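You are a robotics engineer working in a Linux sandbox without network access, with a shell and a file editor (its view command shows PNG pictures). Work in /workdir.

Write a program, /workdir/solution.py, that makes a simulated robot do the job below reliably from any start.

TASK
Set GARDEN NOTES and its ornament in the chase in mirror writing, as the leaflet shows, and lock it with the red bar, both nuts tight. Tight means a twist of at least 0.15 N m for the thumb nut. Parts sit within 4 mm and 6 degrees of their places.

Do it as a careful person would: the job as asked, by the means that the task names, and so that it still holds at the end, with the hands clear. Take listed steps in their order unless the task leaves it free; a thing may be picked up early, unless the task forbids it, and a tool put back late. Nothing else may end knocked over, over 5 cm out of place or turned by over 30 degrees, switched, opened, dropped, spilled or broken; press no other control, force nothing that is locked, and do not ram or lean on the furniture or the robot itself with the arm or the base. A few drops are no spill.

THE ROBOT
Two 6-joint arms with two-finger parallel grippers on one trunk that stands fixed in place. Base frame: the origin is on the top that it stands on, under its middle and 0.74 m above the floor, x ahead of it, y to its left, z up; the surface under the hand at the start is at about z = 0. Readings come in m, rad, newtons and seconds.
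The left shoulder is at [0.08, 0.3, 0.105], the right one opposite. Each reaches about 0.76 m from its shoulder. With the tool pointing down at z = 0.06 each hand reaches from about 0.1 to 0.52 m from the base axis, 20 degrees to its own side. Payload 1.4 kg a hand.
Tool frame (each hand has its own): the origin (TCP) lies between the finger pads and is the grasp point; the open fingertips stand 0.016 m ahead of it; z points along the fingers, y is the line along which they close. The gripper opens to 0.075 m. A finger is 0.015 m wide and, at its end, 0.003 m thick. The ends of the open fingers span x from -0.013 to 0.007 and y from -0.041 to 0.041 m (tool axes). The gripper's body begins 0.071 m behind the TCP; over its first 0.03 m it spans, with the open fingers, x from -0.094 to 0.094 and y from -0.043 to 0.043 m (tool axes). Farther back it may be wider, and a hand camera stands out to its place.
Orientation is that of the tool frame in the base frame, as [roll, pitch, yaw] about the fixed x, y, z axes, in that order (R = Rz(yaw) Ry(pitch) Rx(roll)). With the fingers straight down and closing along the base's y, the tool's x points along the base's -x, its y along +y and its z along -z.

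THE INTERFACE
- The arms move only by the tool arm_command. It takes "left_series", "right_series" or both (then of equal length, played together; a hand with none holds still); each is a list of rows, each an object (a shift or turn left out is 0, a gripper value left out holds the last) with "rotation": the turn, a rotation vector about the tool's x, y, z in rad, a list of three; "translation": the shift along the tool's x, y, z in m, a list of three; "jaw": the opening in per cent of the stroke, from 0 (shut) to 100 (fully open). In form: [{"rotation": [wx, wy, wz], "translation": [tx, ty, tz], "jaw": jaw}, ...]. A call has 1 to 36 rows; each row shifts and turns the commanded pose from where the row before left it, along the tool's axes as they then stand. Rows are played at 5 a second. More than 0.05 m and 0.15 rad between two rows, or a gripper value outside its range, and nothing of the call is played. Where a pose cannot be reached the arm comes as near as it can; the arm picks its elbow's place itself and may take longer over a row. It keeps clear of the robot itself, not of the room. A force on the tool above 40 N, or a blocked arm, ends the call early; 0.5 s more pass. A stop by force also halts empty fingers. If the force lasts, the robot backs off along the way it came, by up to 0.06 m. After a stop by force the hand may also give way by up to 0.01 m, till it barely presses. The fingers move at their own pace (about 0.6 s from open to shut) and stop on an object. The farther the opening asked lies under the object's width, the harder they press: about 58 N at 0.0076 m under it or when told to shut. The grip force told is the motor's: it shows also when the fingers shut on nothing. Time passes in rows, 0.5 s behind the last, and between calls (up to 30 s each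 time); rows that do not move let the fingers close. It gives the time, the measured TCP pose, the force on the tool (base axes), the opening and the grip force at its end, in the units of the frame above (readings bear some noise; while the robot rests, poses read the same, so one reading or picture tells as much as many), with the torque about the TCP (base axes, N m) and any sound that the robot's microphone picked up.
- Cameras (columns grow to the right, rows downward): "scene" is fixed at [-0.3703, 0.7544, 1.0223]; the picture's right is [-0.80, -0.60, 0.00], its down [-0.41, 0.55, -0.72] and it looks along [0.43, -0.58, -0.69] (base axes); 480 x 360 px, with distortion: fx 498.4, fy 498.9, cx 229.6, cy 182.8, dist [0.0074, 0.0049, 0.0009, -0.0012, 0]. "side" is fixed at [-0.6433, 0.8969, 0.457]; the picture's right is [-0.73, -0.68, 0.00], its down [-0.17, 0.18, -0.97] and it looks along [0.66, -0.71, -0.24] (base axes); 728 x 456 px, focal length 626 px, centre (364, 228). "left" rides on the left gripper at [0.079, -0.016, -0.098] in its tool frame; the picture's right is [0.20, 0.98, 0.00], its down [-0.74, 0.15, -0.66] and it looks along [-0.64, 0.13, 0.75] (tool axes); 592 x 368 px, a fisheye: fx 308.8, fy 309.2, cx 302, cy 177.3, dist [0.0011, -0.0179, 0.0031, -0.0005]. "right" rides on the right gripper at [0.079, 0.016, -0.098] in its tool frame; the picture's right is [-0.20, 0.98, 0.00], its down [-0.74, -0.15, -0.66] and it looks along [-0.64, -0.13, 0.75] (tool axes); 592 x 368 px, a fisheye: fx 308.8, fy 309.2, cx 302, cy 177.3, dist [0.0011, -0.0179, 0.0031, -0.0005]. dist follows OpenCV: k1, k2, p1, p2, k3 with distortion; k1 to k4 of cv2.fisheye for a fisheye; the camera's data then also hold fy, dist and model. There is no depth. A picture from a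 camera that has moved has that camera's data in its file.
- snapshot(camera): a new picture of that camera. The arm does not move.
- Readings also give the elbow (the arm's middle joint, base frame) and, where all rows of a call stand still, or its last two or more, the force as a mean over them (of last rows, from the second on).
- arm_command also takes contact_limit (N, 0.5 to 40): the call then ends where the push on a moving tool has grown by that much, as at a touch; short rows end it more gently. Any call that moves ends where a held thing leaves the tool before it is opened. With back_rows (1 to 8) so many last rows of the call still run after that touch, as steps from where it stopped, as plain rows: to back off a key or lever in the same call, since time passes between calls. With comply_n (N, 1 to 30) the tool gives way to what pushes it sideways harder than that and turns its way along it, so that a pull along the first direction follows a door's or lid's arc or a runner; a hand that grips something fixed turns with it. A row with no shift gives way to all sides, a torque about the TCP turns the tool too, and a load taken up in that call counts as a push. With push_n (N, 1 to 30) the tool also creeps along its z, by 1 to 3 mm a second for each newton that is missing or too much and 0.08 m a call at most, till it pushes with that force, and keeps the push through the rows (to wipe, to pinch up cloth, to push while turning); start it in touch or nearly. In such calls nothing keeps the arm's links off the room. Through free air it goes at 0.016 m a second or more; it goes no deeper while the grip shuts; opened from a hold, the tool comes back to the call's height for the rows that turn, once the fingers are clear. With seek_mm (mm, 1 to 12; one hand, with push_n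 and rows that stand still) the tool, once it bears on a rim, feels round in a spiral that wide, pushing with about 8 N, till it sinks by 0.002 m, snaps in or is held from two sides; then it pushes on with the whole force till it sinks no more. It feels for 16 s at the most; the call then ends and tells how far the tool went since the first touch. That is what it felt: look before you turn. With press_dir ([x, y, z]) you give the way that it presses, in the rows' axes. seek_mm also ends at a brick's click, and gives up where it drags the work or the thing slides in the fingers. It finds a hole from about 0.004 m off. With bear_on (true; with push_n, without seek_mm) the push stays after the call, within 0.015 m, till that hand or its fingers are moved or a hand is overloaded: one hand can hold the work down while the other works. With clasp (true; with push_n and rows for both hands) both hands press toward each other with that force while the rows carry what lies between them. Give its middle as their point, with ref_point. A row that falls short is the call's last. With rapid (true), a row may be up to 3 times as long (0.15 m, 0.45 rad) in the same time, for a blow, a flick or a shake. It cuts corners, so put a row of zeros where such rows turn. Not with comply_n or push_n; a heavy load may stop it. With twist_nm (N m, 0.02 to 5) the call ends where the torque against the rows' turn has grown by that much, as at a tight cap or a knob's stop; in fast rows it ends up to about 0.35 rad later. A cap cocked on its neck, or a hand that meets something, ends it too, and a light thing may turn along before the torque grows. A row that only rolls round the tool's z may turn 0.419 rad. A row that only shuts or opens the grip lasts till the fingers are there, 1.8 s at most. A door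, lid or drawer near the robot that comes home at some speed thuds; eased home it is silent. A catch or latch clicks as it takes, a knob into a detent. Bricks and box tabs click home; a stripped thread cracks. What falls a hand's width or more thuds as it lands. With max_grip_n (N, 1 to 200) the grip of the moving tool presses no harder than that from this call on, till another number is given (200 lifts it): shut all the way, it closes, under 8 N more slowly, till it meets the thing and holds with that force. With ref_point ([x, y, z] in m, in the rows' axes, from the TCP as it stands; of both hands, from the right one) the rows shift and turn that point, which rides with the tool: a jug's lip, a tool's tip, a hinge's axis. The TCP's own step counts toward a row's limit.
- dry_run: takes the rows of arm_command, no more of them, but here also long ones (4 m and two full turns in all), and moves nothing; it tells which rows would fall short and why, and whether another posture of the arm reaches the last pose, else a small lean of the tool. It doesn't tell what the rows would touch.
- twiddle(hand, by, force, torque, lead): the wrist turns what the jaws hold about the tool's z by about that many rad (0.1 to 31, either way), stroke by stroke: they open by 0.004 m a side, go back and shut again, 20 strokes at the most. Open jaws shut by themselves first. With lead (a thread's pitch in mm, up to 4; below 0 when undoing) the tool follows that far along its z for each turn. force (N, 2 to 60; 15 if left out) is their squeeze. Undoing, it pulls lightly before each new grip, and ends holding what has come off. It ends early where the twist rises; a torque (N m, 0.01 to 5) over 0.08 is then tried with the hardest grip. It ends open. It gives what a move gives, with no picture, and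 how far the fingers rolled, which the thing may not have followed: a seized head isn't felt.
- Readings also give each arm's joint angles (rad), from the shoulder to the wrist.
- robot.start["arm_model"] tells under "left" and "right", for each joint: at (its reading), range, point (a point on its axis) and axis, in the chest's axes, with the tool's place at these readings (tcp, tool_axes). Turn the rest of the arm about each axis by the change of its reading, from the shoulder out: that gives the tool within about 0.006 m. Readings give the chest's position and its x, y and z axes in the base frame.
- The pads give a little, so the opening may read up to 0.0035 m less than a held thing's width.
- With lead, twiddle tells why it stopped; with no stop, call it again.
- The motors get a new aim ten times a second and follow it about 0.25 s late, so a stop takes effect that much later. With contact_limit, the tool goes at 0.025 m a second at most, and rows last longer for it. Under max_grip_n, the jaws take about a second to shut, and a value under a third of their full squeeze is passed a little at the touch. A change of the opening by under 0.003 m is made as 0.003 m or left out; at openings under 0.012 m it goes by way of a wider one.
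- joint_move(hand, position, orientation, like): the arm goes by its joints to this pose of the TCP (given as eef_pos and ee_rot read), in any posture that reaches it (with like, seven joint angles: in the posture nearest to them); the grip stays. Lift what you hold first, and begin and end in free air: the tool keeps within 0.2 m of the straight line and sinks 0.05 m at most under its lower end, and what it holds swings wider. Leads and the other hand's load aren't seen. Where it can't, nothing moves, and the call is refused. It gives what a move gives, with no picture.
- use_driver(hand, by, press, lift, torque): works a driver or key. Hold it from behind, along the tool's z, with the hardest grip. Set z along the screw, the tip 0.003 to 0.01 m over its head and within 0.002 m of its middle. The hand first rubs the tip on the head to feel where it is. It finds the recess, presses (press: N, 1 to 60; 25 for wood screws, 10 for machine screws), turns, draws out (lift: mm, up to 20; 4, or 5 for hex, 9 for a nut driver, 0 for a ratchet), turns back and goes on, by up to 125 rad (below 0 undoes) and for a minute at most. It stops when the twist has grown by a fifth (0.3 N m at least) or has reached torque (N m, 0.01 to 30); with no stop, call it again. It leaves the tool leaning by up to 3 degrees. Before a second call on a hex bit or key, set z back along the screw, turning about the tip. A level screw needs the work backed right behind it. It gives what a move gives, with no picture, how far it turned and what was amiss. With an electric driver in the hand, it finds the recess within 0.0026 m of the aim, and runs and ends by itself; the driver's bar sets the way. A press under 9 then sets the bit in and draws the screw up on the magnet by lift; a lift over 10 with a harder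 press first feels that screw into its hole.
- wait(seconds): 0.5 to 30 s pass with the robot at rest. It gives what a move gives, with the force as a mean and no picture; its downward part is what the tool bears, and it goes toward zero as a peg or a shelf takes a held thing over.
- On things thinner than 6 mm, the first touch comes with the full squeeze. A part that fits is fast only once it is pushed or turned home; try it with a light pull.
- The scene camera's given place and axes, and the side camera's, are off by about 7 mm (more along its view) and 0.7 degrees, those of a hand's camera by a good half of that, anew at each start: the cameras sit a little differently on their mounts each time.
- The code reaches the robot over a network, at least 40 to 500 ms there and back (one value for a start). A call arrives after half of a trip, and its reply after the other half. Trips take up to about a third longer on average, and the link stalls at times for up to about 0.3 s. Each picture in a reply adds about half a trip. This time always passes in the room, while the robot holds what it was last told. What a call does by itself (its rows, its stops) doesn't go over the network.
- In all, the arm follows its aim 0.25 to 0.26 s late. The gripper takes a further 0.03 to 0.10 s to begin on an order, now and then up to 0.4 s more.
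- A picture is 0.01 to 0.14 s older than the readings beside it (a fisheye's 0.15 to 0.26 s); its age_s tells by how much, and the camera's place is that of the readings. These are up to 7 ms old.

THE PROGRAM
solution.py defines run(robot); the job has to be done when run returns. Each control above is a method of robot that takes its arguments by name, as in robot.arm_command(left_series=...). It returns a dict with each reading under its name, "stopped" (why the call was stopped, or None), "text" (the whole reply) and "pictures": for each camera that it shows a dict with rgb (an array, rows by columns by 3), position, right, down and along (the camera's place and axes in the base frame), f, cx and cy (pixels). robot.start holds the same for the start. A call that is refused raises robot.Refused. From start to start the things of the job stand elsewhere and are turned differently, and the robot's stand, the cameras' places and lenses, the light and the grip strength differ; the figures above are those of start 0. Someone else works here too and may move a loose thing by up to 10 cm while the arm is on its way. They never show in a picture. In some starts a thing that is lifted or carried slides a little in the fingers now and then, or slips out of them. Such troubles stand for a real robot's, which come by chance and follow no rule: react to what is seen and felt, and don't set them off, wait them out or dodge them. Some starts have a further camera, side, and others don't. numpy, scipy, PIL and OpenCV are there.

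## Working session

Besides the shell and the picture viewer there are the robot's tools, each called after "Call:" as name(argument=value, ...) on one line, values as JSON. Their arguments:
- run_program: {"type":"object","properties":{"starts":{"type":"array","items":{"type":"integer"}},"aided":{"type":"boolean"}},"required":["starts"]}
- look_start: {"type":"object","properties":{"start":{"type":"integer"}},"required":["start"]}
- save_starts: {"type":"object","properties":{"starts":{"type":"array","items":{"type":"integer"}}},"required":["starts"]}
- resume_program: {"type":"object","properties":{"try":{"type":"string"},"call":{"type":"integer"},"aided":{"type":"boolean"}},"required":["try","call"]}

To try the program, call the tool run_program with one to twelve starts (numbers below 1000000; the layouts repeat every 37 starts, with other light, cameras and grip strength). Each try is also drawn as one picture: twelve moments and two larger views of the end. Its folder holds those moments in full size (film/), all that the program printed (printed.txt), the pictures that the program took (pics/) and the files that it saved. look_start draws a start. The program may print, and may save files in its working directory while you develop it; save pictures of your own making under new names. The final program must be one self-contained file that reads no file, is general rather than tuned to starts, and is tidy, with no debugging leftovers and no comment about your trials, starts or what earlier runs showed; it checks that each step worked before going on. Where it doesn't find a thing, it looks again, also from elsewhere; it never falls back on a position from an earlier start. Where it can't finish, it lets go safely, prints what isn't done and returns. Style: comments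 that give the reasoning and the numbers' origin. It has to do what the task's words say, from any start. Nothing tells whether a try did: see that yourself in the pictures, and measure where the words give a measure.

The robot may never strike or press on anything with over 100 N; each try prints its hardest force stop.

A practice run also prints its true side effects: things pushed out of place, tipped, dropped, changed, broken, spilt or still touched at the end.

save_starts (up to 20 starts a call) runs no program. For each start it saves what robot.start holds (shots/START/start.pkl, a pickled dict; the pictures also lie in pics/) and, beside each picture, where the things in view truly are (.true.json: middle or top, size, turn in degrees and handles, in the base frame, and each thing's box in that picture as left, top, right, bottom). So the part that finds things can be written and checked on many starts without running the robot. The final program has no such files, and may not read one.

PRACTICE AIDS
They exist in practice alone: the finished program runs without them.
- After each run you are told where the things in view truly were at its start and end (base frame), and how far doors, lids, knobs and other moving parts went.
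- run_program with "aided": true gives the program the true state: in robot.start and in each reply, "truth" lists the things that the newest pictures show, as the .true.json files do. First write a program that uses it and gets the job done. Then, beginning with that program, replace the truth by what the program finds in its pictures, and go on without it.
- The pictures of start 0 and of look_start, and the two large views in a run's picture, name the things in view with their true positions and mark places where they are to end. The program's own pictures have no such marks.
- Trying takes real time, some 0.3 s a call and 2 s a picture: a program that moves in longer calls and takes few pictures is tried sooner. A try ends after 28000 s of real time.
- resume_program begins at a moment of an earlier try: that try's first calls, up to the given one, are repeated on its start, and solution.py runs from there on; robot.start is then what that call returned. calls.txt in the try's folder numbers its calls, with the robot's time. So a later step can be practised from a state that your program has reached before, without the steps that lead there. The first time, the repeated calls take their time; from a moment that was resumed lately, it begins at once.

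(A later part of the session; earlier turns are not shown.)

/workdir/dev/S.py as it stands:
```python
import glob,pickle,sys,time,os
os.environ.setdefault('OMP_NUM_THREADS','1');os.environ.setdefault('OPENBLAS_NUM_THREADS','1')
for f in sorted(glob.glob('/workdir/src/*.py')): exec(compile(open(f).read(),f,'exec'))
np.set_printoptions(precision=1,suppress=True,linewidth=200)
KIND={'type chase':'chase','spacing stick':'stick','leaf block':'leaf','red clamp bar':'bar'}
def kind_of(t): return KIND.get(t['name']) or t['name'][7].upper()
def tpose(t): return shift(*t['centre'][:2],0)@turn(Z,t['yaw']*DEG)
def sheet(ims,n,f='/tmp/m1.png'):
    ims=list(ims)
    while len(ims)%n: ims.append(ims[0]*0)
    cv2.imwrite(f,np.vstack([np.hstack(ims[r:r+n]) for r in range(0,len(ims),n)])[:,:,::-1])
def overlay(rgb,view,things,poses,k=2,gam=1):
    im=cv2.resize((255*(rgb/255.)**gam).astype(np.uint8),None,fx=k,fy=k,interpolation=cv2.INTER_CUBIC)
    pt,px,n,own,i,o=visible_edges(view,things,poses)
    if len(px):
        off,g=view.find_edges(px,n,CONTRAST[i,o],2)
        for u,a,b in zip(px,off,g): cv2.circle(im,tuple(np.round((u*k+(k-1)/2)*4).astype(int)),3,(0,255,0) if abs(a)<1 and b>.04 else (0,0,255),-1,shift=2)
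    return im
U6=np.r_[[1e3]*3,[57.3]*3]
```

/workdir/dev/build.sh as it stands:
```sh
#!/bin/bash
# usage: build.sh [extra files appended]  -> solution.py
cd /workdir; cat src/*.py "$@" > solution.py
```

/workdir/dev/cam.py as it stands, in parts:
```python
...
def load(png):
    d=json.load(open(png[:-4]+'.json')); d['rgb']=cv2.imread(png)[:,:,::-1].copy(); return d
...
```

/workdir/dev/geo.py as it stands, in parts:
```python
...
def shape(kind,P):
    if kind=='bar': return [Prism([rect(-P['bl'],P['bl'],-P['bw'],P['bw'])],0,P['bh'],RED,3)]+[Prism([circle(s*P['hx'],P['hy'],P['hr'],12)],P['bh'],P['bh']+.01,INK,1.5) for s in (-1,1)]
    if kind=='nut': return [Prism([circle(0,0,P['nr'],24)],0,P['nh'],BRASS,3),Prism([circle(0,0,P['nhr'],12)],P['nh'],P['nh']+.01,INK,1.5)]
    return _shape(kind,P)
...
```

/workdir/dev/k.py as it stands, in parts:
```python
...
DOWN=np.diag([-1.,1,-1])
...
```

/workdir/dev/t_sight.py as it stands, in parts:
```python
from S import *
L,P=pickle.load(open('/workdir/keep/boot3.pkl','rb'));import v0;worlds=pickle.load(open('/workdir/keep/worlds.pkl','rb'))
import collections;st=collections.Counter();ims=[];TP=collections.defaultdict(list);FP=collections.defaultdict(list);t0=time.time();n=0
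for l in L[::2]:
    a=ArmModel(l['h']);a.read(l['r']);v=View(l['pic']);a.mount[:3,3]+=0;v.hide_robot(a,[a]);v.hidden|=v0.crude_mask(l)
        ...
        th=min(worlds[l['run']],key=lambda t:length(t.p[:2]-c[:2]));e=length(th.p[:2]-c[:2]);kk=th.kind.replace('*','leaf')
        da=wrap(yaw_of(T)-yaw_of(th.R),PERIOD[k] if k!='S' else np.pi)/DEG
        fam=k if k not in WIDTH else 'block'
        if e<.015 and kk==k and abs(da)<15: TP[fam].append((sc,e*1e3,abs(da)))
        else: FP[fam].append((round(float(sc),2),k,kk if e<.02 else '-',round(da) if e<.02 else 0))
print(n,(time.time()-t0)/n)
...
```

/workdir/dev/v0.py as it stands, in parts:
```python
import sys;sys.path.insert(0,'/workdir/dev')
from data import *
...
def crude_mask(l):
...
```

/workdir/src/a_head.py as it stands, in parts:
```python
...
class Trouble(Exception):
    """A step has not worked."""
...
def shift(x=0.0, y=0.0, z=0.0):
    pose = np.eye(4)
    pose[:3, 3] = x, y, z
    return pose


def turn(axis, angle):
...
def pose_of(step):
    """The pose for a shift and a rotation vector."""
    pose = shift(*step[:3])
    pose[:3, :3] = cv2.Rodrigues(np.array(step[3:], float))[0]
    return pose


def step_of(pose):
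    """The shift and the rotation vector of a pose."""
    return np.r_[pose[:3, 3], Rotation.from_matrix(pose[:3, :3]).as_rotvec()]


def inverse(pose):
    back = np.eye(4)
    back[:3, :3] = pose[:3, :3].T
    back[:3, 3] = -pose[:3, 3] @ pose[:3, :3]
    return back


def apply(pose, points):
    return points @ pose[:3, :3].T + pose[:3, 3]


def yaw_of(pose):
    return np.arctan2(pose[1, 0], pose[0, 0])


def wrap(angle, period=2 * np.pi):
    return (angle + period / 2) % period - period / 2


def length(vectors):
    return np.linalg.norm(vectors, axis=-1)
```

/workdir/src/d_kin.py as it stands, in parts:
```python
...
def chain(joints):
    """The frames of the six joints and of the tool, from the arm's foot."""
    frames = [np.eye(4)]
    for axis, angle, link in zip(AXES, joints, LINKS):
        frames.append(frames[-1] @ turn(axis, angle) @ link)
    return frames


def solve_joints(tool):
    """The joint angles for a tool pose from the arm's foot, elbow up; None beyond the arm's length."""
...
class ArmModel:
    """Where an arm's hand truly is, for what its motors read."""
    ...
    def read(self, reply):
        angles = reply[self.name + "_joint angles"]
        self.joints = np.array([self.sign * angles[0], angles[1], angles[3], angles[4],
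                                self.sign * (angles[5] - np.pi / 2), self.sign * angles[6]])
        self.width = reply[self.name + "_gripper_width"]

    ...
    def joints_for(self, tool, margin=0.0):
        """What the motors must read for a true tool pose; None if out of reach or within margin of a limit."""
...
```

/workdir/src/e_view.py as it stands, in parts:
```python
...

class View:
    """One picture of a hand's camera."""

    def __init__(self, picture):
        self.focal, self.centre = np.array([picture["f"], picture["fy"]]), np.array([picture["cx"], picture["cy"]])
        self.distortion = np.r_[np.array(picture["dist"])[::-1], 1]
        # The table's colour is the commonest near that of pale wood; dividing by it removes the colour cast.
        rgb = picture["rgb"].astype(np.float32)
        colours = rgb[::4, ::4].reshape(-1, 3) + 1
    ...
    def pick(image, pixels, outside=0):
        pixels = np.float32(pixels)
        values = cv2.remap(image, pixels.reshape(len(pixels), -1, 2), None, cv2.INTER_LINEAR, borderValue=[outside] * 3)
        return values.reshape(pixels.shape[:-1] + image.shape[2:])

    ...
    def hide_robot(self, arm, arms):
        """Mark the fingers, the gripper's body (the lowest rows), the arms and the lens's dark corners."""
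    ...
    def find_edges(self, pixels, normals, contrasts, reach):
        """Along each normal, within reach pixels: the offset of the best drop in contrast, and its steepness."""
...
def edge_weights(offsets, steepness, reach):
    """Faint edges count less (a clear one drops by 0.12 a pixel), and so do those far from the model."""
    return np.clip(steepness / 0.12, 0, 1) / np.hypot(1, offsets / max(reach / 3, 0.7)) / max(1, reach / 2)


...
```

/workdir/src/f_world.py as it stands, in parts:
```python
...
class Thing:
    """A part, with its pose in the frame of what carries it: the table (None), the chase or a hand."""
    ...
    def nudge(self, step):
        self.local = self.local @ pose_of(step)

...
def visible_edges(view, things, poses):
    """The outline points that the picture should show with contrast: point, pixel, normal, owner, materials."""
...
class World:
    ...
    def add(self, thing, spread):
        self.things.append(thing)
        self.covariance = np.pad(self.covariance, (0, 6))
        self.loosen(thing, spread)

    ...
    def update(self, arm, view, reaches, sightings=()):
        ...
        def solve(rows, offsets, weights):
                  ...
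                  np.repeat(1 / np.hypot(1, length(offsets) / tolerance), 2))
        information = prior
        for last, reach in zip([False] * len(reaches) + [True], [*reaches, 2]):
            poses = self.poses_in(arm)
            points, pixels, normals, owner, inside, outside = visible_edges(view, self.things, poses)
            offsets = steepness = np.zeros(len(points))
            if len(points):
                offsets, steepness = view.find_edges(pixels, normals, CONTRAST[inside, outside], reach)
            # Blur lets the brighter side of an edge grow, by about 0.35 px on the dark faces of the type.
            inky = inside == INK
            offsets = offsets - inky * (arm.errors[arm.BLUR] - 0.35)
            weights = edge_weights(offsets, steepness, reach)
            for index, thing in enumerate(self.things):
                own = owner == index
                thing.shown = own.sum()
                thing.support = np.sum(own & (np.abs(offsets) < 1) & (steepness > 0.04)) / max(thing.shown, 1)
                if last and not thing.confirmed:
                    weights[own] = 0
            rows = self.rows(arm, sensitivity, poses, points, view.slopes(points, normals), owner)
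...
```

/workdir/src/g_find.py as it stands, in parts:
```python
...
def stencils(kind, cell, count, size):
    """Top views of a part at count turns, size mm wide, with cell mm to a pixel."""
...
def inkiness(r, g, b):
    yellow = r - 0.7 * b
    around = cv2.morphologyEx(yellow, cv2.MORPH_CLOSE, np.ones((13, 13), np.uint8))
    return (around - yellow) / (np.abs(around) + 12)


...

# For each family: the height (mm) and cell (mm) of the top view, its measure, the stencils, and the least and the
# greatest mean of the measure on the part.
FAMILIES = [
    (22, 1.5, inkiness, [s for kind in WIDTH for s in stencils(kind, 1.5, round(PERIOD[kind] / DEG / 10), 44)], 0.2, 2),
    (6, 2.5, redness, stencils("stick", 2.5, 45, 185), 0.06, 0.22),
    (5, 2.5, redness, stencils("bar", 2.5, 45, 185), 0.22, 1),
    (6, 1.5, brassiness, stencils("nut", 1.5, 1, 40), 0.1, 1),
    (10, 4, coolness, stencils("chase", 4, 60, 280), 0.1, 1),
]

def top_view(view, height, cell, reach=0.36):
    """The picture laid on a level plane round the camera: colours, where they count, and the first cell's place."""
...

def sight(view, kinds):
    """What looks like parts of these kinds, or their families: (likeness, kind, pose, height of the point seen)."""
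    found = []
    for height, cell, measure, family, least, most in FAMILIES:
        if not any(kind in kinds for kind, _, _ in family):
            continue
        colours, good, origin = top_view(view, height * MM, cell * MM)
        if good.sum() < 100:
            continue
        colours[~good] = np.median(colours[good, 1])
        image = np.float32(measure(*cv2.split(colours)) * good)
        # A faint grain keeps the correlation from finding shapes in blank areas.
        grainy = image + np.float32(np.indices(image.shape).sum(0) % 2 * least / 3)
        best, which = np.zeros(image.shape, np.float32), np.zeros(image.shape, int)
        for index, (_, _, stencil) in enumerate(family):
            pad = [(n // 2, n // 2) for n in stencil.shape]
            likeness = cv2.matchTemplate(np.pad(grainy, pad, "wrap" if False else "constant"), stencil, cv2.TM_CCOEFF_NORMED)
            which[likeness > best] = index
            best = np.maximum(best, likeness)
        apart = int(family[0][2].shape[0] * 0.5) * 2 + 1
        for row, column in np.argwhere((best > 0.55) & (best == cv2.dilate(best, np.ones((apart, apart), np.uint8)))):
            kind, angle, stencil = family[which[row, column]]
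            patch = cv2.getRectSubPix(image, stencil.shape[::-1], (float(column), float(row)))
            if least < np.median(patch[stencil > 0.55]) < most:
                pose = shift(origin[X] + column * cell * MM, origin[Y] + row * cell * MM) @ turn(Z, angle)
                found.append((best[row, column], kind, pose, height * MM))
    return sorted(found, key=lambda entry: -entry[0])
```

```bash
cd /workdir/dev; cat > /tmp/a.py <<'E'
import sys;sys.path.insert(0,'/workdir/dev')
from S import *
L,P=pickle.load(open('/workdir/keep/boot3.pkl','rb'));import v0
print([(l['tag'],round(l['p'][2],2)) for l in L[:32]])
ims=[]
for l in (L[1],L[34]):
    a=ArmModel(l['h']);a.read(l['r']);v=View(l['pic']);v.hide_robot(a,[a]);v.hidden|=v0.crude_mask(l);v.camera=np.block([[l['R'],l['p'][:,None]],[np.zeros(3),1]])
    c,g,o=top_view(v,.022,.0015);c[~g]=np.median(c[g,1]);ink=inkiness(*cv2.split(c))*g
    im=np.clip(c*.9,0,255).astype(np.uint8).copy()
    for sc,k,T,z in sight(v,SHAPES): cv2.putText(im,'%s%.0f'%(k[:2],sc*100),tuple(((T[:2,3]-o[:2])/.0015).astype(int)),0,.4,(255,0,0))
    for x in (im,np.dstack([np.clip(ink*255,0,255).astype(np.uint8)]*3)):
        b=np.zeros((480,480,3),np.uint8);b[:x.shape[0],:x.shape[1]]=x;ims.append(b)
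sheet([cv2.resize(i,None,fx=1.3,fy=1.3) for i in ims],2)
E
python3 /tmp/a.py
```

```text
[('survey', np.float64(0.32)), ('survey', np.float64(0.32)), ('survey', np.float64(0.32)), ('survey', np.float64(0.31)), ('type chase', np.float64(0.14)), ('type chase', np.float64(0.18)), ('type chase', np.float64(0.2)), ('type chase', np.float64(0.16)), ('type chase', np.float64(0.22)), ('type chase', np.float64(0.23)), ('type chase', np.float64(0.16)), ('letter g block', np.float64(0.17)), ('letter r block', np.float64(0.16)), ('letter d block', np.float64(0.16)), ('letter n block', np.float64(0.14)), ('letter e block', np.float64(0.15)), ('letter s block', np.float64(0.17)), ('leaf block', np.float64(0.15)), ('spacing stick', np.float64(0.16)), ('survey', np.float64(0.32)), ('survey', np.float64(0.32)), ('survey', np.float64(0.32)), ('survey', np.float64(0.32)), ('type chase', np.float64(0.2)), ('type chase', np.float64(0.19)), ('type chase', np.float64(0.23)), ('type chase', np.float64(0.2)), ('type chase', np.float64(0.2)), ('type chase', np.float64(0.16)), ('type chase', np.float64(0.17)), ('spacing stick', np.float64(0.15)), ('letter d block', np.float64(0.15))]
```

View /tmp/m1.png

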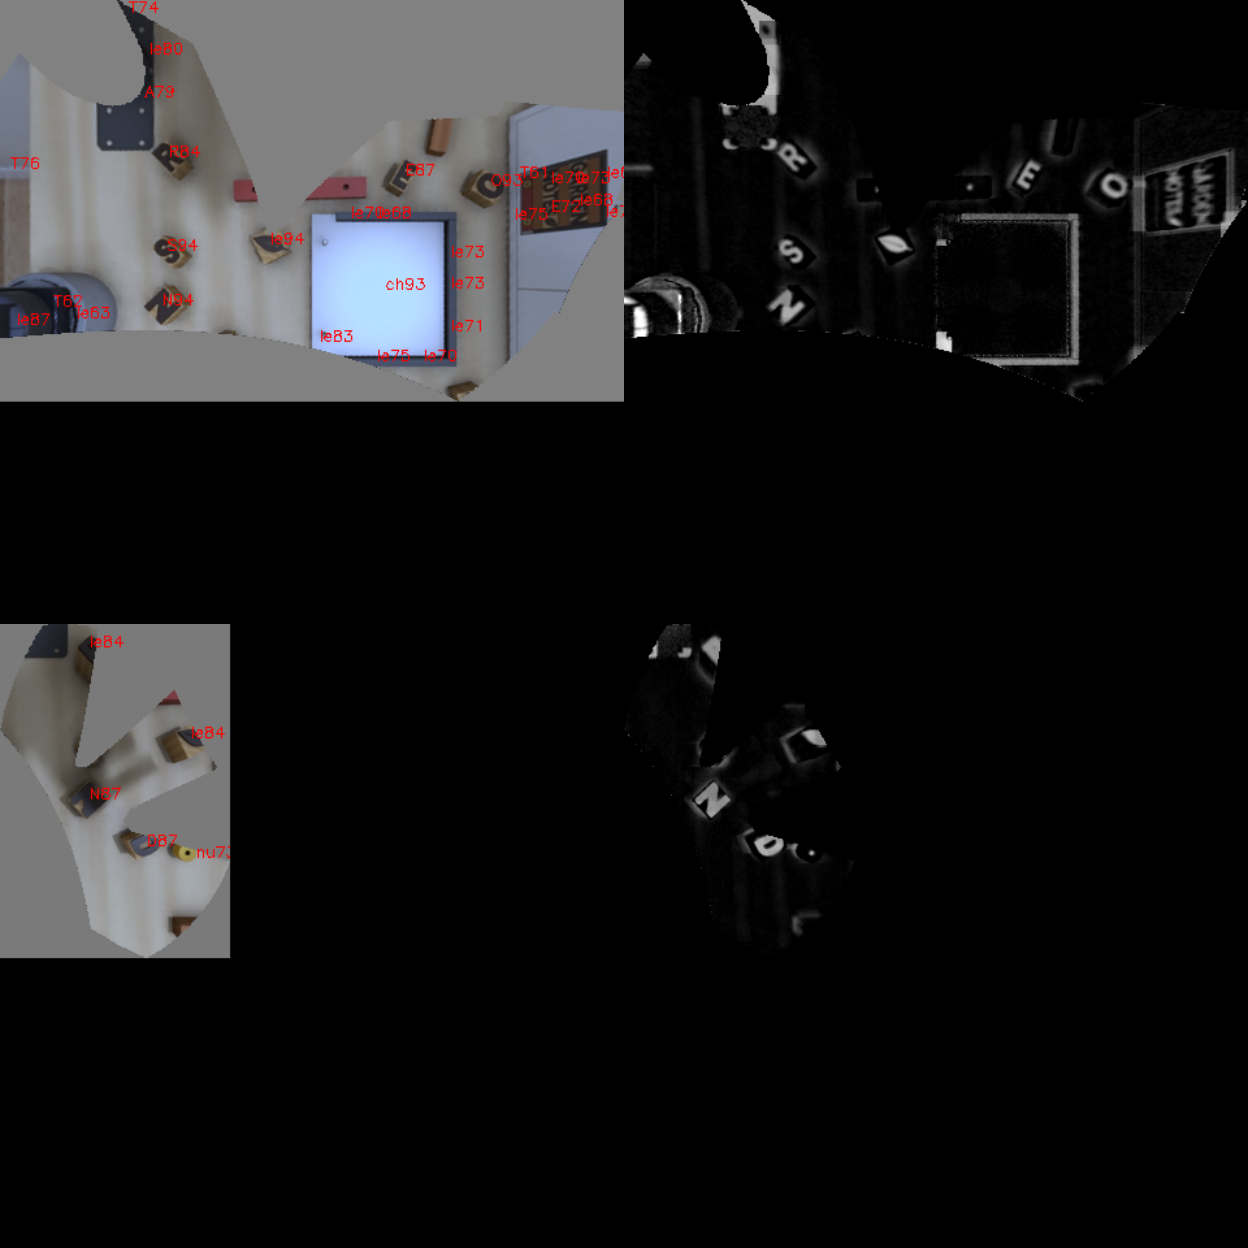

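```bash
cd /workdir; python3 - <<'E'
s=open('src/g_find.py').read()
s=s.replace('''    yellow = r - 0.7 * b
    around = cv2.morphologyEx(yellow, cv2.MORPH_CLOSE, np.ones((13, 13), np.uint8))
    return (around - yellow) / (np.abs(around) + 12)
''','''    """Wood and table are yellow, ink is not, even where it shines. Only what lies near wood counts."""
    yellow, window = r - 0.7 * b, np.ones((13, 13), np.uint8)
    around = cv2.morphologyEx(yellow, cv2.MORPH_CLOSE, window)
    wood = cv2.blur((r - b) / (r + b + 6), (2, 2)) > 0.1
    return (around - yellow) / (np.abs(around) + 12) * cv2.dilate(np.uint8(wood), window, iterations=2)
''')
s=s.replace('''# For each family: the height (mm) and cell (mm) of the top view, its measure, the stencils, and the least and the
# greatest mean of the measure on the part.
FAMILIES = [
    (22, 1.5, inkiness, [s for kind in WIDTH for s in stencils(kind, 1.5, round(PERIOD[kind] / DEG / 10), 44)], 0.2, 2),
    (6, 2.5, redness, stencils("stick", 2.5, 45, 185), 0.06, 0.22),
    (5, 2.5, redness, stencils("bar", 2.5, 45, 185), 0.22, 1),
    (6, 1.5, brassiness, stencils("nut", 1.5, 1, 40), 0.1, 1),
    (10, 4, coolness, stencils("chase", 4, 60, 280), 0.1, 1),
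]''','''# For each family: height and cell (mm) of the top view, the measure, its range on the part, the least correlation,
# the least share in view, and the stencils.
FAMILIES = [
    (22, 1.5, inkiness, (0.2, 1), 0.75, 0.97, [s for k in WIDTH for s in stencils(k, 1.5, round(PERIOD[k] / DEG / 10), 44)]),
    (6, 2.5, redness, (0.06, 0.21), 0.65, 0.85, stencils("stick", 2.5, 45, 185)),
    (5, 2.5, redness, (0.23, 1), 0.65, 0.75, stencils("bar", 2.5, 45, 185)),
    (6, 1.5, brassiness, (0.1, 1), 0.72, 0.97, stencils("nut", 1.5, 1, 40)),
    (10, 4, coolness, (0.1, 1), 0.7, 0.6, stencils("chase", 4, 60, 280)),
]''')
s=s.replace("for height, cell, measure, family, least, most in FAMILIES:","for height, cell, measure, (least, most), alike, in_view, family in FAMILIES:")
s=s.replace('np.pad(grainy, pad, "wrap" if False else "constant")','np.pad(grainy, pad)')
s=s.replace("(best > 0.55)","(best > alike)")
s=s.replace('''            patch = cv2.getRectSubPix(image, stencil.shape[::-1], (float(column), float(row)))
            if least < np.median(patch[stencil > 0.55]) < most:''','''            cells = np.argwhere(stencil > 0.55)[:, ::-1] + [column, row] - np.array(stencil.shape[::-1]) // 2
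            values, shown = View.pick(image, cells), View.pick(np.uint8(good), cells) > 0
            if shown.mean() > in_view and least < np.median(values[shown]) < most:''')
open('src/g_find.py','w').write(s)
E
cd dev; sed -i 's/for l in L\[::2\]:/for l in L:/' t_sight.py; python3 t_sight.py raw
```

```text
123 0.6600083858986211
block 215 [0.84 0.92 0.95 0.19 0.64 1.41 0.06 3.36 7.28] 77 [(0.94, 'leaf', 'leaf', -173), (0.93, 'leaf', 'leaf', -173), (0.92, 'leaf', 'leaf', 176), (0.89, 'leaf', 'leaf', -173), (0.89, 'O', 'G', 4), (0.88, 'T', '-', 0), (0.88, 'O', 'D', 7), (0.87, 'leaf', 'S', 125), (0.87, 'T', '-', 0), (0.86, 'leaf', 'R', 164), (0.86, 'leaf', '-', 0), (0.85, 'leaf', '-', 0), (0.85, 'leaf', '-', 0), (0.85, 'T', 'D', 3)]
bar 18 [0.72 0.88 0.91 1.23 2.7  8.93 0.99 1.85 3.01] 13 [(0.92, 'bar', '-', 0), (0.91, 'bar', '-', 0), (0.9, 'bar', '-', 0), (0.89, 'bar', '-', 0), (0.81, 'bar', '-', 0), (0.72, 'bar', 'bar', -6), (0.72, 'bar', '-', 0), (0.72, 'bar', '-', 0), (0.71, 'bar', '-', 0), (0.68, 'bar', '-', 0), (0.67, 'bar', '-', 0), (0.67, 'bar', '-', 0), (0.65, 'bar', '-', 0)]
stick 23 [ 0.76  0.86  0.95  0.69  3.79 14.77  0.37  2.58  6.31] 8 [(0.81, 'stick', '-', 0), (0.79, 'stick', '-', 0), (0.77, 'stick', 'stick', 7), (0.77, 'stick', '-', 0), (0.76, 'stick', '-', 0), (0.69, 'stick', '-', 0), (0.66, 'stick', '-', 0), (0.65, 'stick', '-', 0)]
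nut 41 [0.76 0.83 0.88 0.21 0.87 1.86 0.09 0.33 0.46] 4 [(0.86, 'nut', '-', 0), (0.85, 'nut', '-', 0), (0.82, 'nut', '-', 0), (0.81, 'nut', '-', 0)]
chase 42 [0.71 0.75 0.89 0.74 2.88 8.65 0.02 0.22 5.71] 0 []
```

```bash
cd /workdir; python3 - <<'E'
s=open('src/g_find.py').read()
i=s.index('def sight(view, kinds):')
s=s[:i]+'''def try_out(view, kind, pose):
    """Fit a lone part to the picture: the share of its outline that is found, and its pose."""
    thing, spread = Thing(kind, inverse(view.camera) @ pose), np.array([0.005, 0.005, 0.01, 0.04, 0.04, 0.15])
    total, found = np.zeros(6), 0.0
    for reach in (6, 4, 3, 2, 2):
        points, pixels, normals, _, inside, outside = visible_edges(view, [thing], [thing.local])
        if len(points) < 12:
            return 0.0, pose
        offsets, steepness = view.find_edges(pixels, normals, CONTRAST[inside, outside], reach)
        offsets = offsets + INK_BLUR * (inside == INK)
        weights = edge_weights(offsets, steepness, reach)
        slopes = view.slopes(points, normals) @ thing.local[:3, :3]
        rows = np.c_[slopes, np.cross(apply(inverse(thing.local), points), slopes)] * weights[:, None]
        step = np.linalg.solve(rows.T @ rows + np.diag(spread ** -2), rows.T @ (offsets * weights) - total / spread ** 2)
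        thing.nudge(step)
        total += step
        found = np.mean(np.exp(-offsets ** 2) * np.clip(steepness / 0.06, 0, 1))
    return found, view.camera @ thing.local


def sight(view, kinds):
    """The parts in the picture that are of these kinds or their families: (kind, pose, share of outline found)."""
    found = []
    for height, cell, measure, (least, most), alike, in_view, family in FAMILIES:
        if not any(kind in kinds for kind, _, _ in family):
            continue
        colours, good, origin = top_view(view, height * MM, cell * MM)
        if good.sum() < 100:
            continue
        colours[~good] = np.median(colours[good, 1])
        image = np.float32(measure(*cv2.split(colours)) * good)
        # A faint grain keeps the correlation from finding shapes in blank areas.
        grainy = image + np.float32(np.indices(image.shape).sum(0) % 2 * least / 3)
        best = np.zeros(image.shape, np.float32)
        for _, _, stencil in family:
            padded = np.pad(grainy, [(n // 2, n // 2) for n in stencil.shape])
            best = np.maximum(best, cv2.matchTemplate(padded, stencil, cv2.TM_CCOEFF_NORMED))
        apart = np.ones((min(family[0][2].shape),) * 2, np.uint8)
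        for peak in np.argwhere((best > alike) & (best == cv2.dilate(best, apart)))[:, ::-1]:
            guesses = []
            for kind, angle, stencil in family:
                patch = cv2.getRectSubPix(grainy, np.add(stencil.shape[::-1], 4), peak.astype(float))
                _, likeness, _, corner = cv2.minMaxLoc(cv2.matchTemplate(patch, stencil, cv2.TM_CCOEFF_NORMED))
                guesses.append((likeness, kind, angle, peak + corner - 2, stencil))
            guesses.sort(key=lambda guess: -guess[0])
            cells = np.argwhere(guesses[0][4] > 0.55)[:, ::-1] + peak - np.array(guesses[0][4].shape[::-1]) // 2
            values, shown = View.pick(image, cells), View.pick(np.uint8(good), cells) > 0
            if shown.mean() < in_view or not least < np.median(values[shown]) < most:
                continue
            # D, G and O, or S and the leaf either way up, correlate much alike; their outlines tell them apart.
            tried = []
            for likeness, kind, angle, middle, _ in guesses:
                new = all(kind != k or abs(wrap(angle - yaw_of(p), PERIOD[k])) > 40 * DEG for k, p, _ in tried)
                if new and len(tried) < 4 and likeness > guesses[0][0] - 0.1:
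                    share, pose = try_out(view, kind, shift(*(origin[:2] + middle * cell * MM)) @ turn(Z, angle))
                    tried.append((kind, pose, share))
            found += [entry for entry in sorted(tried, key=lambda entry: entry[2])[-1:] if entry[2] > 0.5]
    return found


'''
open('src/g_find.py','w').write(s)
s=open('src/f_world.py').read()
s=s.replace('''            # Blur lets the brighter side of an edge grow, by about 0.35 px on the dark faces of the type.
''','').replace("(arm.errors[arm.BLUR] - 0.35)","(arm.errors[arm.BLUR] - INK_BLUR)")
open('src/f_world.py','w').write(s)
s=open('src/e_view.py').read()
s=s.replace('''class View:''','''# Blur lets the brighter side of an edge grow, by about this many pixels into the dark faces of the type.
INK_BLUR = 0.35


class View:''')
open('src/e_view.py','w').write(s)
s=open('dev/t_sight.py').read()
s=s.replace("for sc,k,T,z in sight(v,SHAPES):","for k,T,sc in sight(v,SHAPES):\n        z=.023 if k in WIDTH else .008").replace("PERIOD[k] if k!='S' else np.pi","PERIOD[k]")
s=s.replace("else: FP[fam]","elif k not in('bar','nut') or sum(t.kind==k for t in worlds[l['run']])==1+(k=='nut'): FP[fam]")
open('dev/t_sight.py','w').write(s)
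E
cd dev; python3 t_sight.py raw
```

```text
123 0.973407448791876
block 221 [0.75 0.86 0.94 0.05 0.23 0.76 0.16 1.49 4.47] 23 [(0.77, 'S', 'S', -177), (0.76, 'G', 'D', -173), (0.74, 'S', 'S', -175), (0.69, 'leaf', '-', 0), (0.68, 'E', '-', 0), (0.67, 'leaf', '-', 0), (0.67, 'E', '-', 0), (0.63, 'leaf', '-', 0), (0.59, 'R', 'D', 6), (0.56, 'T', 'R', -3), (0.56, 'A', 'N', 164), (0.55, 'T', 'D', 3), (0.55, 'T', '-', 0), (0.55, 'S', '-', 0)]
stick 22 [ 0.79  0.92  0.96  0.21  1.13 10.97  0.05  2.23  5.46] 8 [(0.81, 'stick', 'stick', 3), (0.8, 'stick', 'stick', 3), (0.8, 'stick', 'bar', 1), (0.78, 'stick', 'stick', -1), (0.75, 'stick', '-', 0), (0.75, 'stick', '-', 0), (0.64, 'stick', '-', 0), (0.61, 'stick', '-', 0)]
bar 18 [ 0.77  0.95  0.97  0.14  0.42 10.07  0.13  1.36  2.81] 7 [(0.73, 'bar', '-', 0), (0.7, 'bar', '-', 0), (0.7, 'bar', '-', 0), (0.64, 'bar', '-', 0), (0.63, 'bar', '-', 0), (0.59, 'bar', '-', 0), (0.55, 'bar', '-', 0)]
nut 41 [0.64 0.79 0.9  0.15 0.44 0.79 0.09 0.33 0.46] 0 []
chase 41 [0.73 0.89 0.94 0.06 0.36 2.56 0.02 1.91 2.86] 1 [(0.63, 'chase', 'chase', -87)]
```

```bash
cd /workdir; cat > src/h_move.py <<'E'
# ---------------------------------------------------------------- moving

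class Arm(ArmModel):
    """Moves a hand to true poses."""

    def __init__(self, name, robot):
        super().__init__(name)
        self.robot, self.reply = robot, robot.start
        self.read(robot.start)
        self.aim = self.motor_pose(self.joints)

    def motor_pose(self, joints):
        return self.foot @ chain(joints)[-1]

    def take(self, reply):
        self.reply = reply
        self.read(reply)
        if reply["stopped"]:
            self.aim = self.motor_pose(self.joints)
        return reply["stopped"]

    def play(self, aims, jaw=None, rest=0, **options):
        """Send the motors through these poses, one to a row. Returns why they stopped early, or None."""
        aims = list(aims)
        aims += [aims[-1] if aims else self.aim] * rest
        for first in range(0, len(aims), 36):
            rows = []
            for aim in aims[first:first + 36]:
                step = step_of(inverse(self.aim) @ aim)
                rows.append({"translation": step[:3].tolist(), "rotation": step[3:].tolist()})
                self.aim = aim
            if jaw is not None:
                rows[0]["jaw"] = float(np.clip(jaw / STROKE * 100, 0, 100))
            stopped = self.take(self.robot.arm_command(**{self.name + "_series": rows}, **options))
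            if stopped:
                return stopped
        return None

    def motors_for(self, tool):
        joints = self.joints_for(tool)
        if joints is None:
            raise Trouble(f"the {self.name} hand can't reach there")
        return self.motor_pose(joints)


def line(start, end, pace):
    """Poses from start to end in steps of at most pace, and of 3.5 rad for each metre of it."""
    step = step_of(inverse(start) @ end)
    count = int(max(length(step[:3]), length(step[3:]) / 3.5) / pace) + 1
    return [start @ pose_of(step * (i + 1) / count) for i in range(count)]


E
cat > dev/x1.py <<'E'
import pickle,time
np.set_printoptions(precision=1,suppress=True,linewidth=200)
U6=np.r_[[1e3]*3,[57.3]*3]
KIND={'type chase':'chase','spacing stick':'stick','leaf block':'leaf','red clamp bar':'bar'}
def kind_of(t): return KIND.get(t['name']) or t['name'][7].upper()
def tpose(t): return shift(*t['centre'][:2],0)@turn(Z,t['yaw']*DEG)
def jpath(arm,q1,pace=.035):
    q0=solve_joints(inverse(arm.foot)@arm.aim);A=[arm.motor_pose(q0+(q1-q0)*t) for t in np.linspace(0,1,9)]
    d=max(max(length(s[:3]),length(s[3:])/3.5) for s in(step_of(inverse(a)@b) for a,b in zip(A,A[1:])))*8;n=int(d/pace)+1
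    return [arm.motor_pose(q0+(q1-q0)*(i+1)/n) for i in range(n)]
def lag(arm): return (solve_joints(inverse(arm.foot)@arm.aim)-arm.joints)*1e3
def show(tag,arm,goal=None):
    r=arm.reply;h=arm.name;e=step_of(inverse(arm.motor_pose(arm.joints))@(arm.aim if goal is None else goal))*U6
    print(tag,'t',r['time'],'lag',lag(arm),'err',e,'F',r[h+'_contact_force'],r.get(h+'_mean force'),'w',r[h+'_gripper_width'],r[h+'_grasp_force'],r['stopped'] or '')
def run(robot):
    arm=Arm('right',robot);rng=np.random.default_rng(0)
    G=shift(.3,-.25,.09)@turn(Z,.6)@DOWN
    arm.play(line(arm.aim,G,.03));show('go',arm)
    for i in range(4): arm.play([],rest=1);show('rest',arm)
    for k in range(6):
        G=shift(.3,-.22,.09)@shift(*rng.uniform(-.03,.03,3))@turn(Z,.6+rng.uniform(-.2,.2))@DOWN
        arm.play(line(arm.aim,G,.02),rest=2);show('move',arm,G)
        for i in range(3):
            e=inverse(arm.motor_pose(arm.joints))@G;arm.play([arm.aim@e],rest=1);show('  fix',arm,G)
    for k in range(4):
        G=shift(.3,-.22,.09)@shift(*rng.uniform(-.03,.03,3))@turn(Z,.6+rng.uniform(-.2,.2))@DOWN
        arm.play(line(arm.aim,G,.02),rest=2);show('move',arm,G)
        robot.wait(seconds=3);arm.play([],rest=1);show('  wait',arm,G)
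    print('steps')
    G=shift(.3,-.25,.06)@turn(Z,.6)@DOWN;arm.play(line(arm.aim,G,.02),rest=3);p0=arm.motor_pose(arm.joints)
    for d in (shift(.001),shift(0,.001),shift(0,0,.001)):
        for s in (d,inverse(d)):
            out=[]
            for i in range(6):
                arm.play([arm.aim@s]);out.append(step_of(inverse(p0)@arm.motor_pose(arm.joints))[:3]*1e3)
            print(np.array(out).T.ravel())
    print('touch')
    G=shift(.3,-.33,.04)@turn(Z,.3)@DOWN;arm.play(line(arm.aim,G,.02),rest=3,jaw=0)
    for i in range(18):
        arm.play([shift(0,0,-.002)@arm.aim]);show('down %.1f %.1f'%(arm.aim[2,3]*1e3,arm.motor_pose(arm.joints)[2,3]*1e3),arm)
        if arm.reply['right_contact_force'][2]>25: break
    arm.play(line(arm.aim,G,.02),rest=3);show('up',arm)
    for lim in (3,6):
        arm.play(line(arm.aim,shift(0,0,-.04)@G,.002),contact_limit=lim);show('cl %.1f'%(arm.motor_pose(arm.joints)[2,3]*1e3),arm);print(arm.reply['text'][:300].split('left_eef')[0],arm.reply['text'].split('chest axes')[1][50:])
        arm.play([],rest=2);show(' rest',arm)
        arm.play(line(arm.aim,G,.02),rest=3);show(' up',arm)
E
dev/build.sh dev/x1.py
```

```text
(no output)
```

Call:
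run_program(starts=[0], aided=true)

```text
start 0: the program ran to its end; ended at 129 s after 104 calls; force stops 0; side effects: none; picture: runs/009_start0/film.png
truly, at the start (base frame, m): type chase middle [0.375, -0.03, 0.013], turned -90.0 degrees; spacing stick middle [0.314, 0.156, 0.007], turned 1.0 degrees; letter g block middle [0.253, -0.224, 0.012], turned -4.0 degrees; letter a block middle [0.477, 0.105, 0.012], turned 167.0 degrees; letter r block middle [0.124, -0.184, 0.012], turned 136.0 degrees; letter d block middle [0.185, 0.041, 0.012], turned -117.0 degrees; letter e block middle [0.271, 0.222, 0.012], turned 113.0 degrees; letter n block middle [0.421, -0.417, 0.012], turned -118.0 degrees; spacing stick middle [0.332, 0.347, 0.007], turned 173.0 degrees; letter n block middle [0.118, -0.011, 0.012], turned 47.0 degrees; letter o block middle [0.497, -0.15, 0.012], turned -58.0 degrees; letter t block middle [0.423, 0.239, 0.012], turned -170.0 degrees; letter e block middle [0.397, -0.163, 0.012], turned -150.0 degrees; letter s block middle [0.123, -0.074, 0.012], turned -45.0 degrees; leaf block middle [0.242, -0.083, 0.012], turned 63.0 degrees; spacing stick middle [0.457, -0.273, 0.007], turned -78.0 degrees
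truly, at the end (base frame, m): type chase middle [0.375, -0.03, 0.013], turned -90.0 degrees; spacing stick middle [0.314, 0.156, 0.007], turned 1.0 degrees; letter g block middle [0.253, -0.224, 0.012], turned -4.0 degrees; letter a block middle [0.477, 0.105, 0.012], turned 167.0 degrees; letter r block middle [0.124, -0.184, 0.012], turned 136.0 degrees; letter d block middle [0.185, 0.041, 0.012], turned -117.0 degrees; letter e block middle [0.271, 0.222, 0.012], turned 113.0 degrees; letter n block middle [0.421, -0.417, 0.012], turned -118.0 degrees; spacing stick middle [0.332, 0.347, 0.007], turned 173.0 degrees; letter n block middle [0.118, -0.011, 0.012], turned 47.0 degrees; letter o block middle [0.497, -0.15, 0.012], turned -58.0 degrees; letter t block middle [0.423, 0.239, 0.012], turned -170.0 degrees; letter e block middle [0.397, -0.163, 0.012], turned -150.0 degrees; letter s block middle [0.123, -0.074, 0.012], turned -45.0 degrees; leaf block middle [0.242, -0.083, 0.012], turned 63.0 degrees; spacing stick middle [0.457, -0.273, 0.007], turned -78.0 degrees
.8 lag [ -1.2   4.6   3.8 -11.8  -3.2  -4.2] err [-1.1 -0.3  2.3 -0.1 -0.2 -0.2] F [0.4, 1.3, 0.7] None w 0.0 38.9 
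down 14.0 16.6 t 109.7 lag [ -1.2   5.1   4.6 -13.1  -3.2  -4.2] err [-1.1 -0.3  2.6 -0.1 -0.2 -0.2] F [-0.7, 0.3, 0.5] None w 0.0 39.4 
down 12.0 14.9 t 110.6 lag [  0.8   6.7   4.3 -14.4  -3.2  -4.2] err [-1.5  0.   2.9 -0.1 -0.2 -0.3] F [-0.3, 0.4, 4.4] None w 0.0 38.9 
down 10.0 14.5 t 111.5 lag [  0.8  10.4   6.9 -20.7  -3.2  -4.2] err [-1.7 -0.   4.5 -0.1 -0.2 -0.3] F [2.6, -0.4, 13.8] None w 0.0 39.5 
down 8.0 14.0 t 112.4 lag [  0.8  12.1  11.5 -28.   -3.2  -4.2] err [-1.7 -0.   6.  -0.1 -0.3 -0.3] F [3.2, 0.4, 19.8] None w 0.0 38.9 
down 6.0 13.4 t 113.4 lag [ -1.2  13.8  15.  -36.3  -3.2  -4.2] err [-2.  -0.7  7.3 -0.  -0.5 -0.2] F [1.5, 0.0, 23.8] None w 0.0 39.3 
down 4.0 12.2 t 114.3 lag [ -2.2  17.7  13.5 -42.6  -3.2  -6.2] err [-3.5 -1.5  8.1  0.1 -0.7 -0.2] F [4.3, 0.2, 28.7] None w 0.0 39.3 
up t 116.0 lag [-2.2 -2.6 -5.5  6.7 -5.2 -4.2] err [-0.4  0.  -1.8 -0.3 -0.2 -0.1] F [0.9, 0.4, -1.5] [0.33, -0.17, -1.28] w 0.0 39.0 
cl 15.2 t 119.8 lag [-0. -0.  0.  0.  0. -0.] err [0. 0. 0. 0. 0. 0.] F [-3.1, -0.4, 1.2] None w 0.0 40.1 stopped in row 16 (right hand): the force on the tool changed by as much as was asked; the commanded pose now lies on the row's line, as far along as the tool got
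time: 119.8
 0]]
stopped in row 16 (right hand): the force on the tool changed by as much as was asked; the commanded pose now lies on the row's line, as far along as the tool got
 rest t 120.9 lag [1. 2. 0. 0. 0. 2.] err [ 0.1  0.4  0.4 -0.   0.1  0.1] F [-2.4, 0.1, -0.1] [-1.29, 0.3, -0.09] w 0.0 39.4 
 up t 122.5 lag [ 2.8  2.4 -5.5  9.7  1.8  0.8] err [ 0.5  0.6 -1.  -0.   0.4 -0.1] F [-0.1, -0.3, -0.7] [0.53, 0.4, -1.06] w 0.0 39.2 
cl 15.4 t 126.5 lag [-0. -0.  0. -0. -0. -0.] err [0. 0. 0. 0. 0. 0.] F [-0.1, -0.1, 3.5] None w 0.0 38.9 stopped in row 16 (right hand): the force on the tool changed by as much as was asked; the commanded pose now lies on the row's line, as far along as the tool got
time: 126.5
 0]]
stopped in row 16 (right hand): the force on the tool changed by as much as was asked; the commanded pose now lies on the row's line, as far along as the tool got
 rest t 127.6 lag [-0. -0.  0. -1. -0. -0.] err [-0.2 -0.1  0.   0.  -0.1 -0. ] F [-1.6, 0.7, 0.0] [-2.08, 0.29, -0.14] w 0.0 38.7 
 up t 129.3 lag [-2.2 -4.6 -1.5 13.7 -0.2  0.8] err [ 2.5  0.5 -1.9 -0.2  0.4  0.2] F [0.6, -0.7, -1.9] [0.03, -0.36, -0.91] w 0.0 39.2
```

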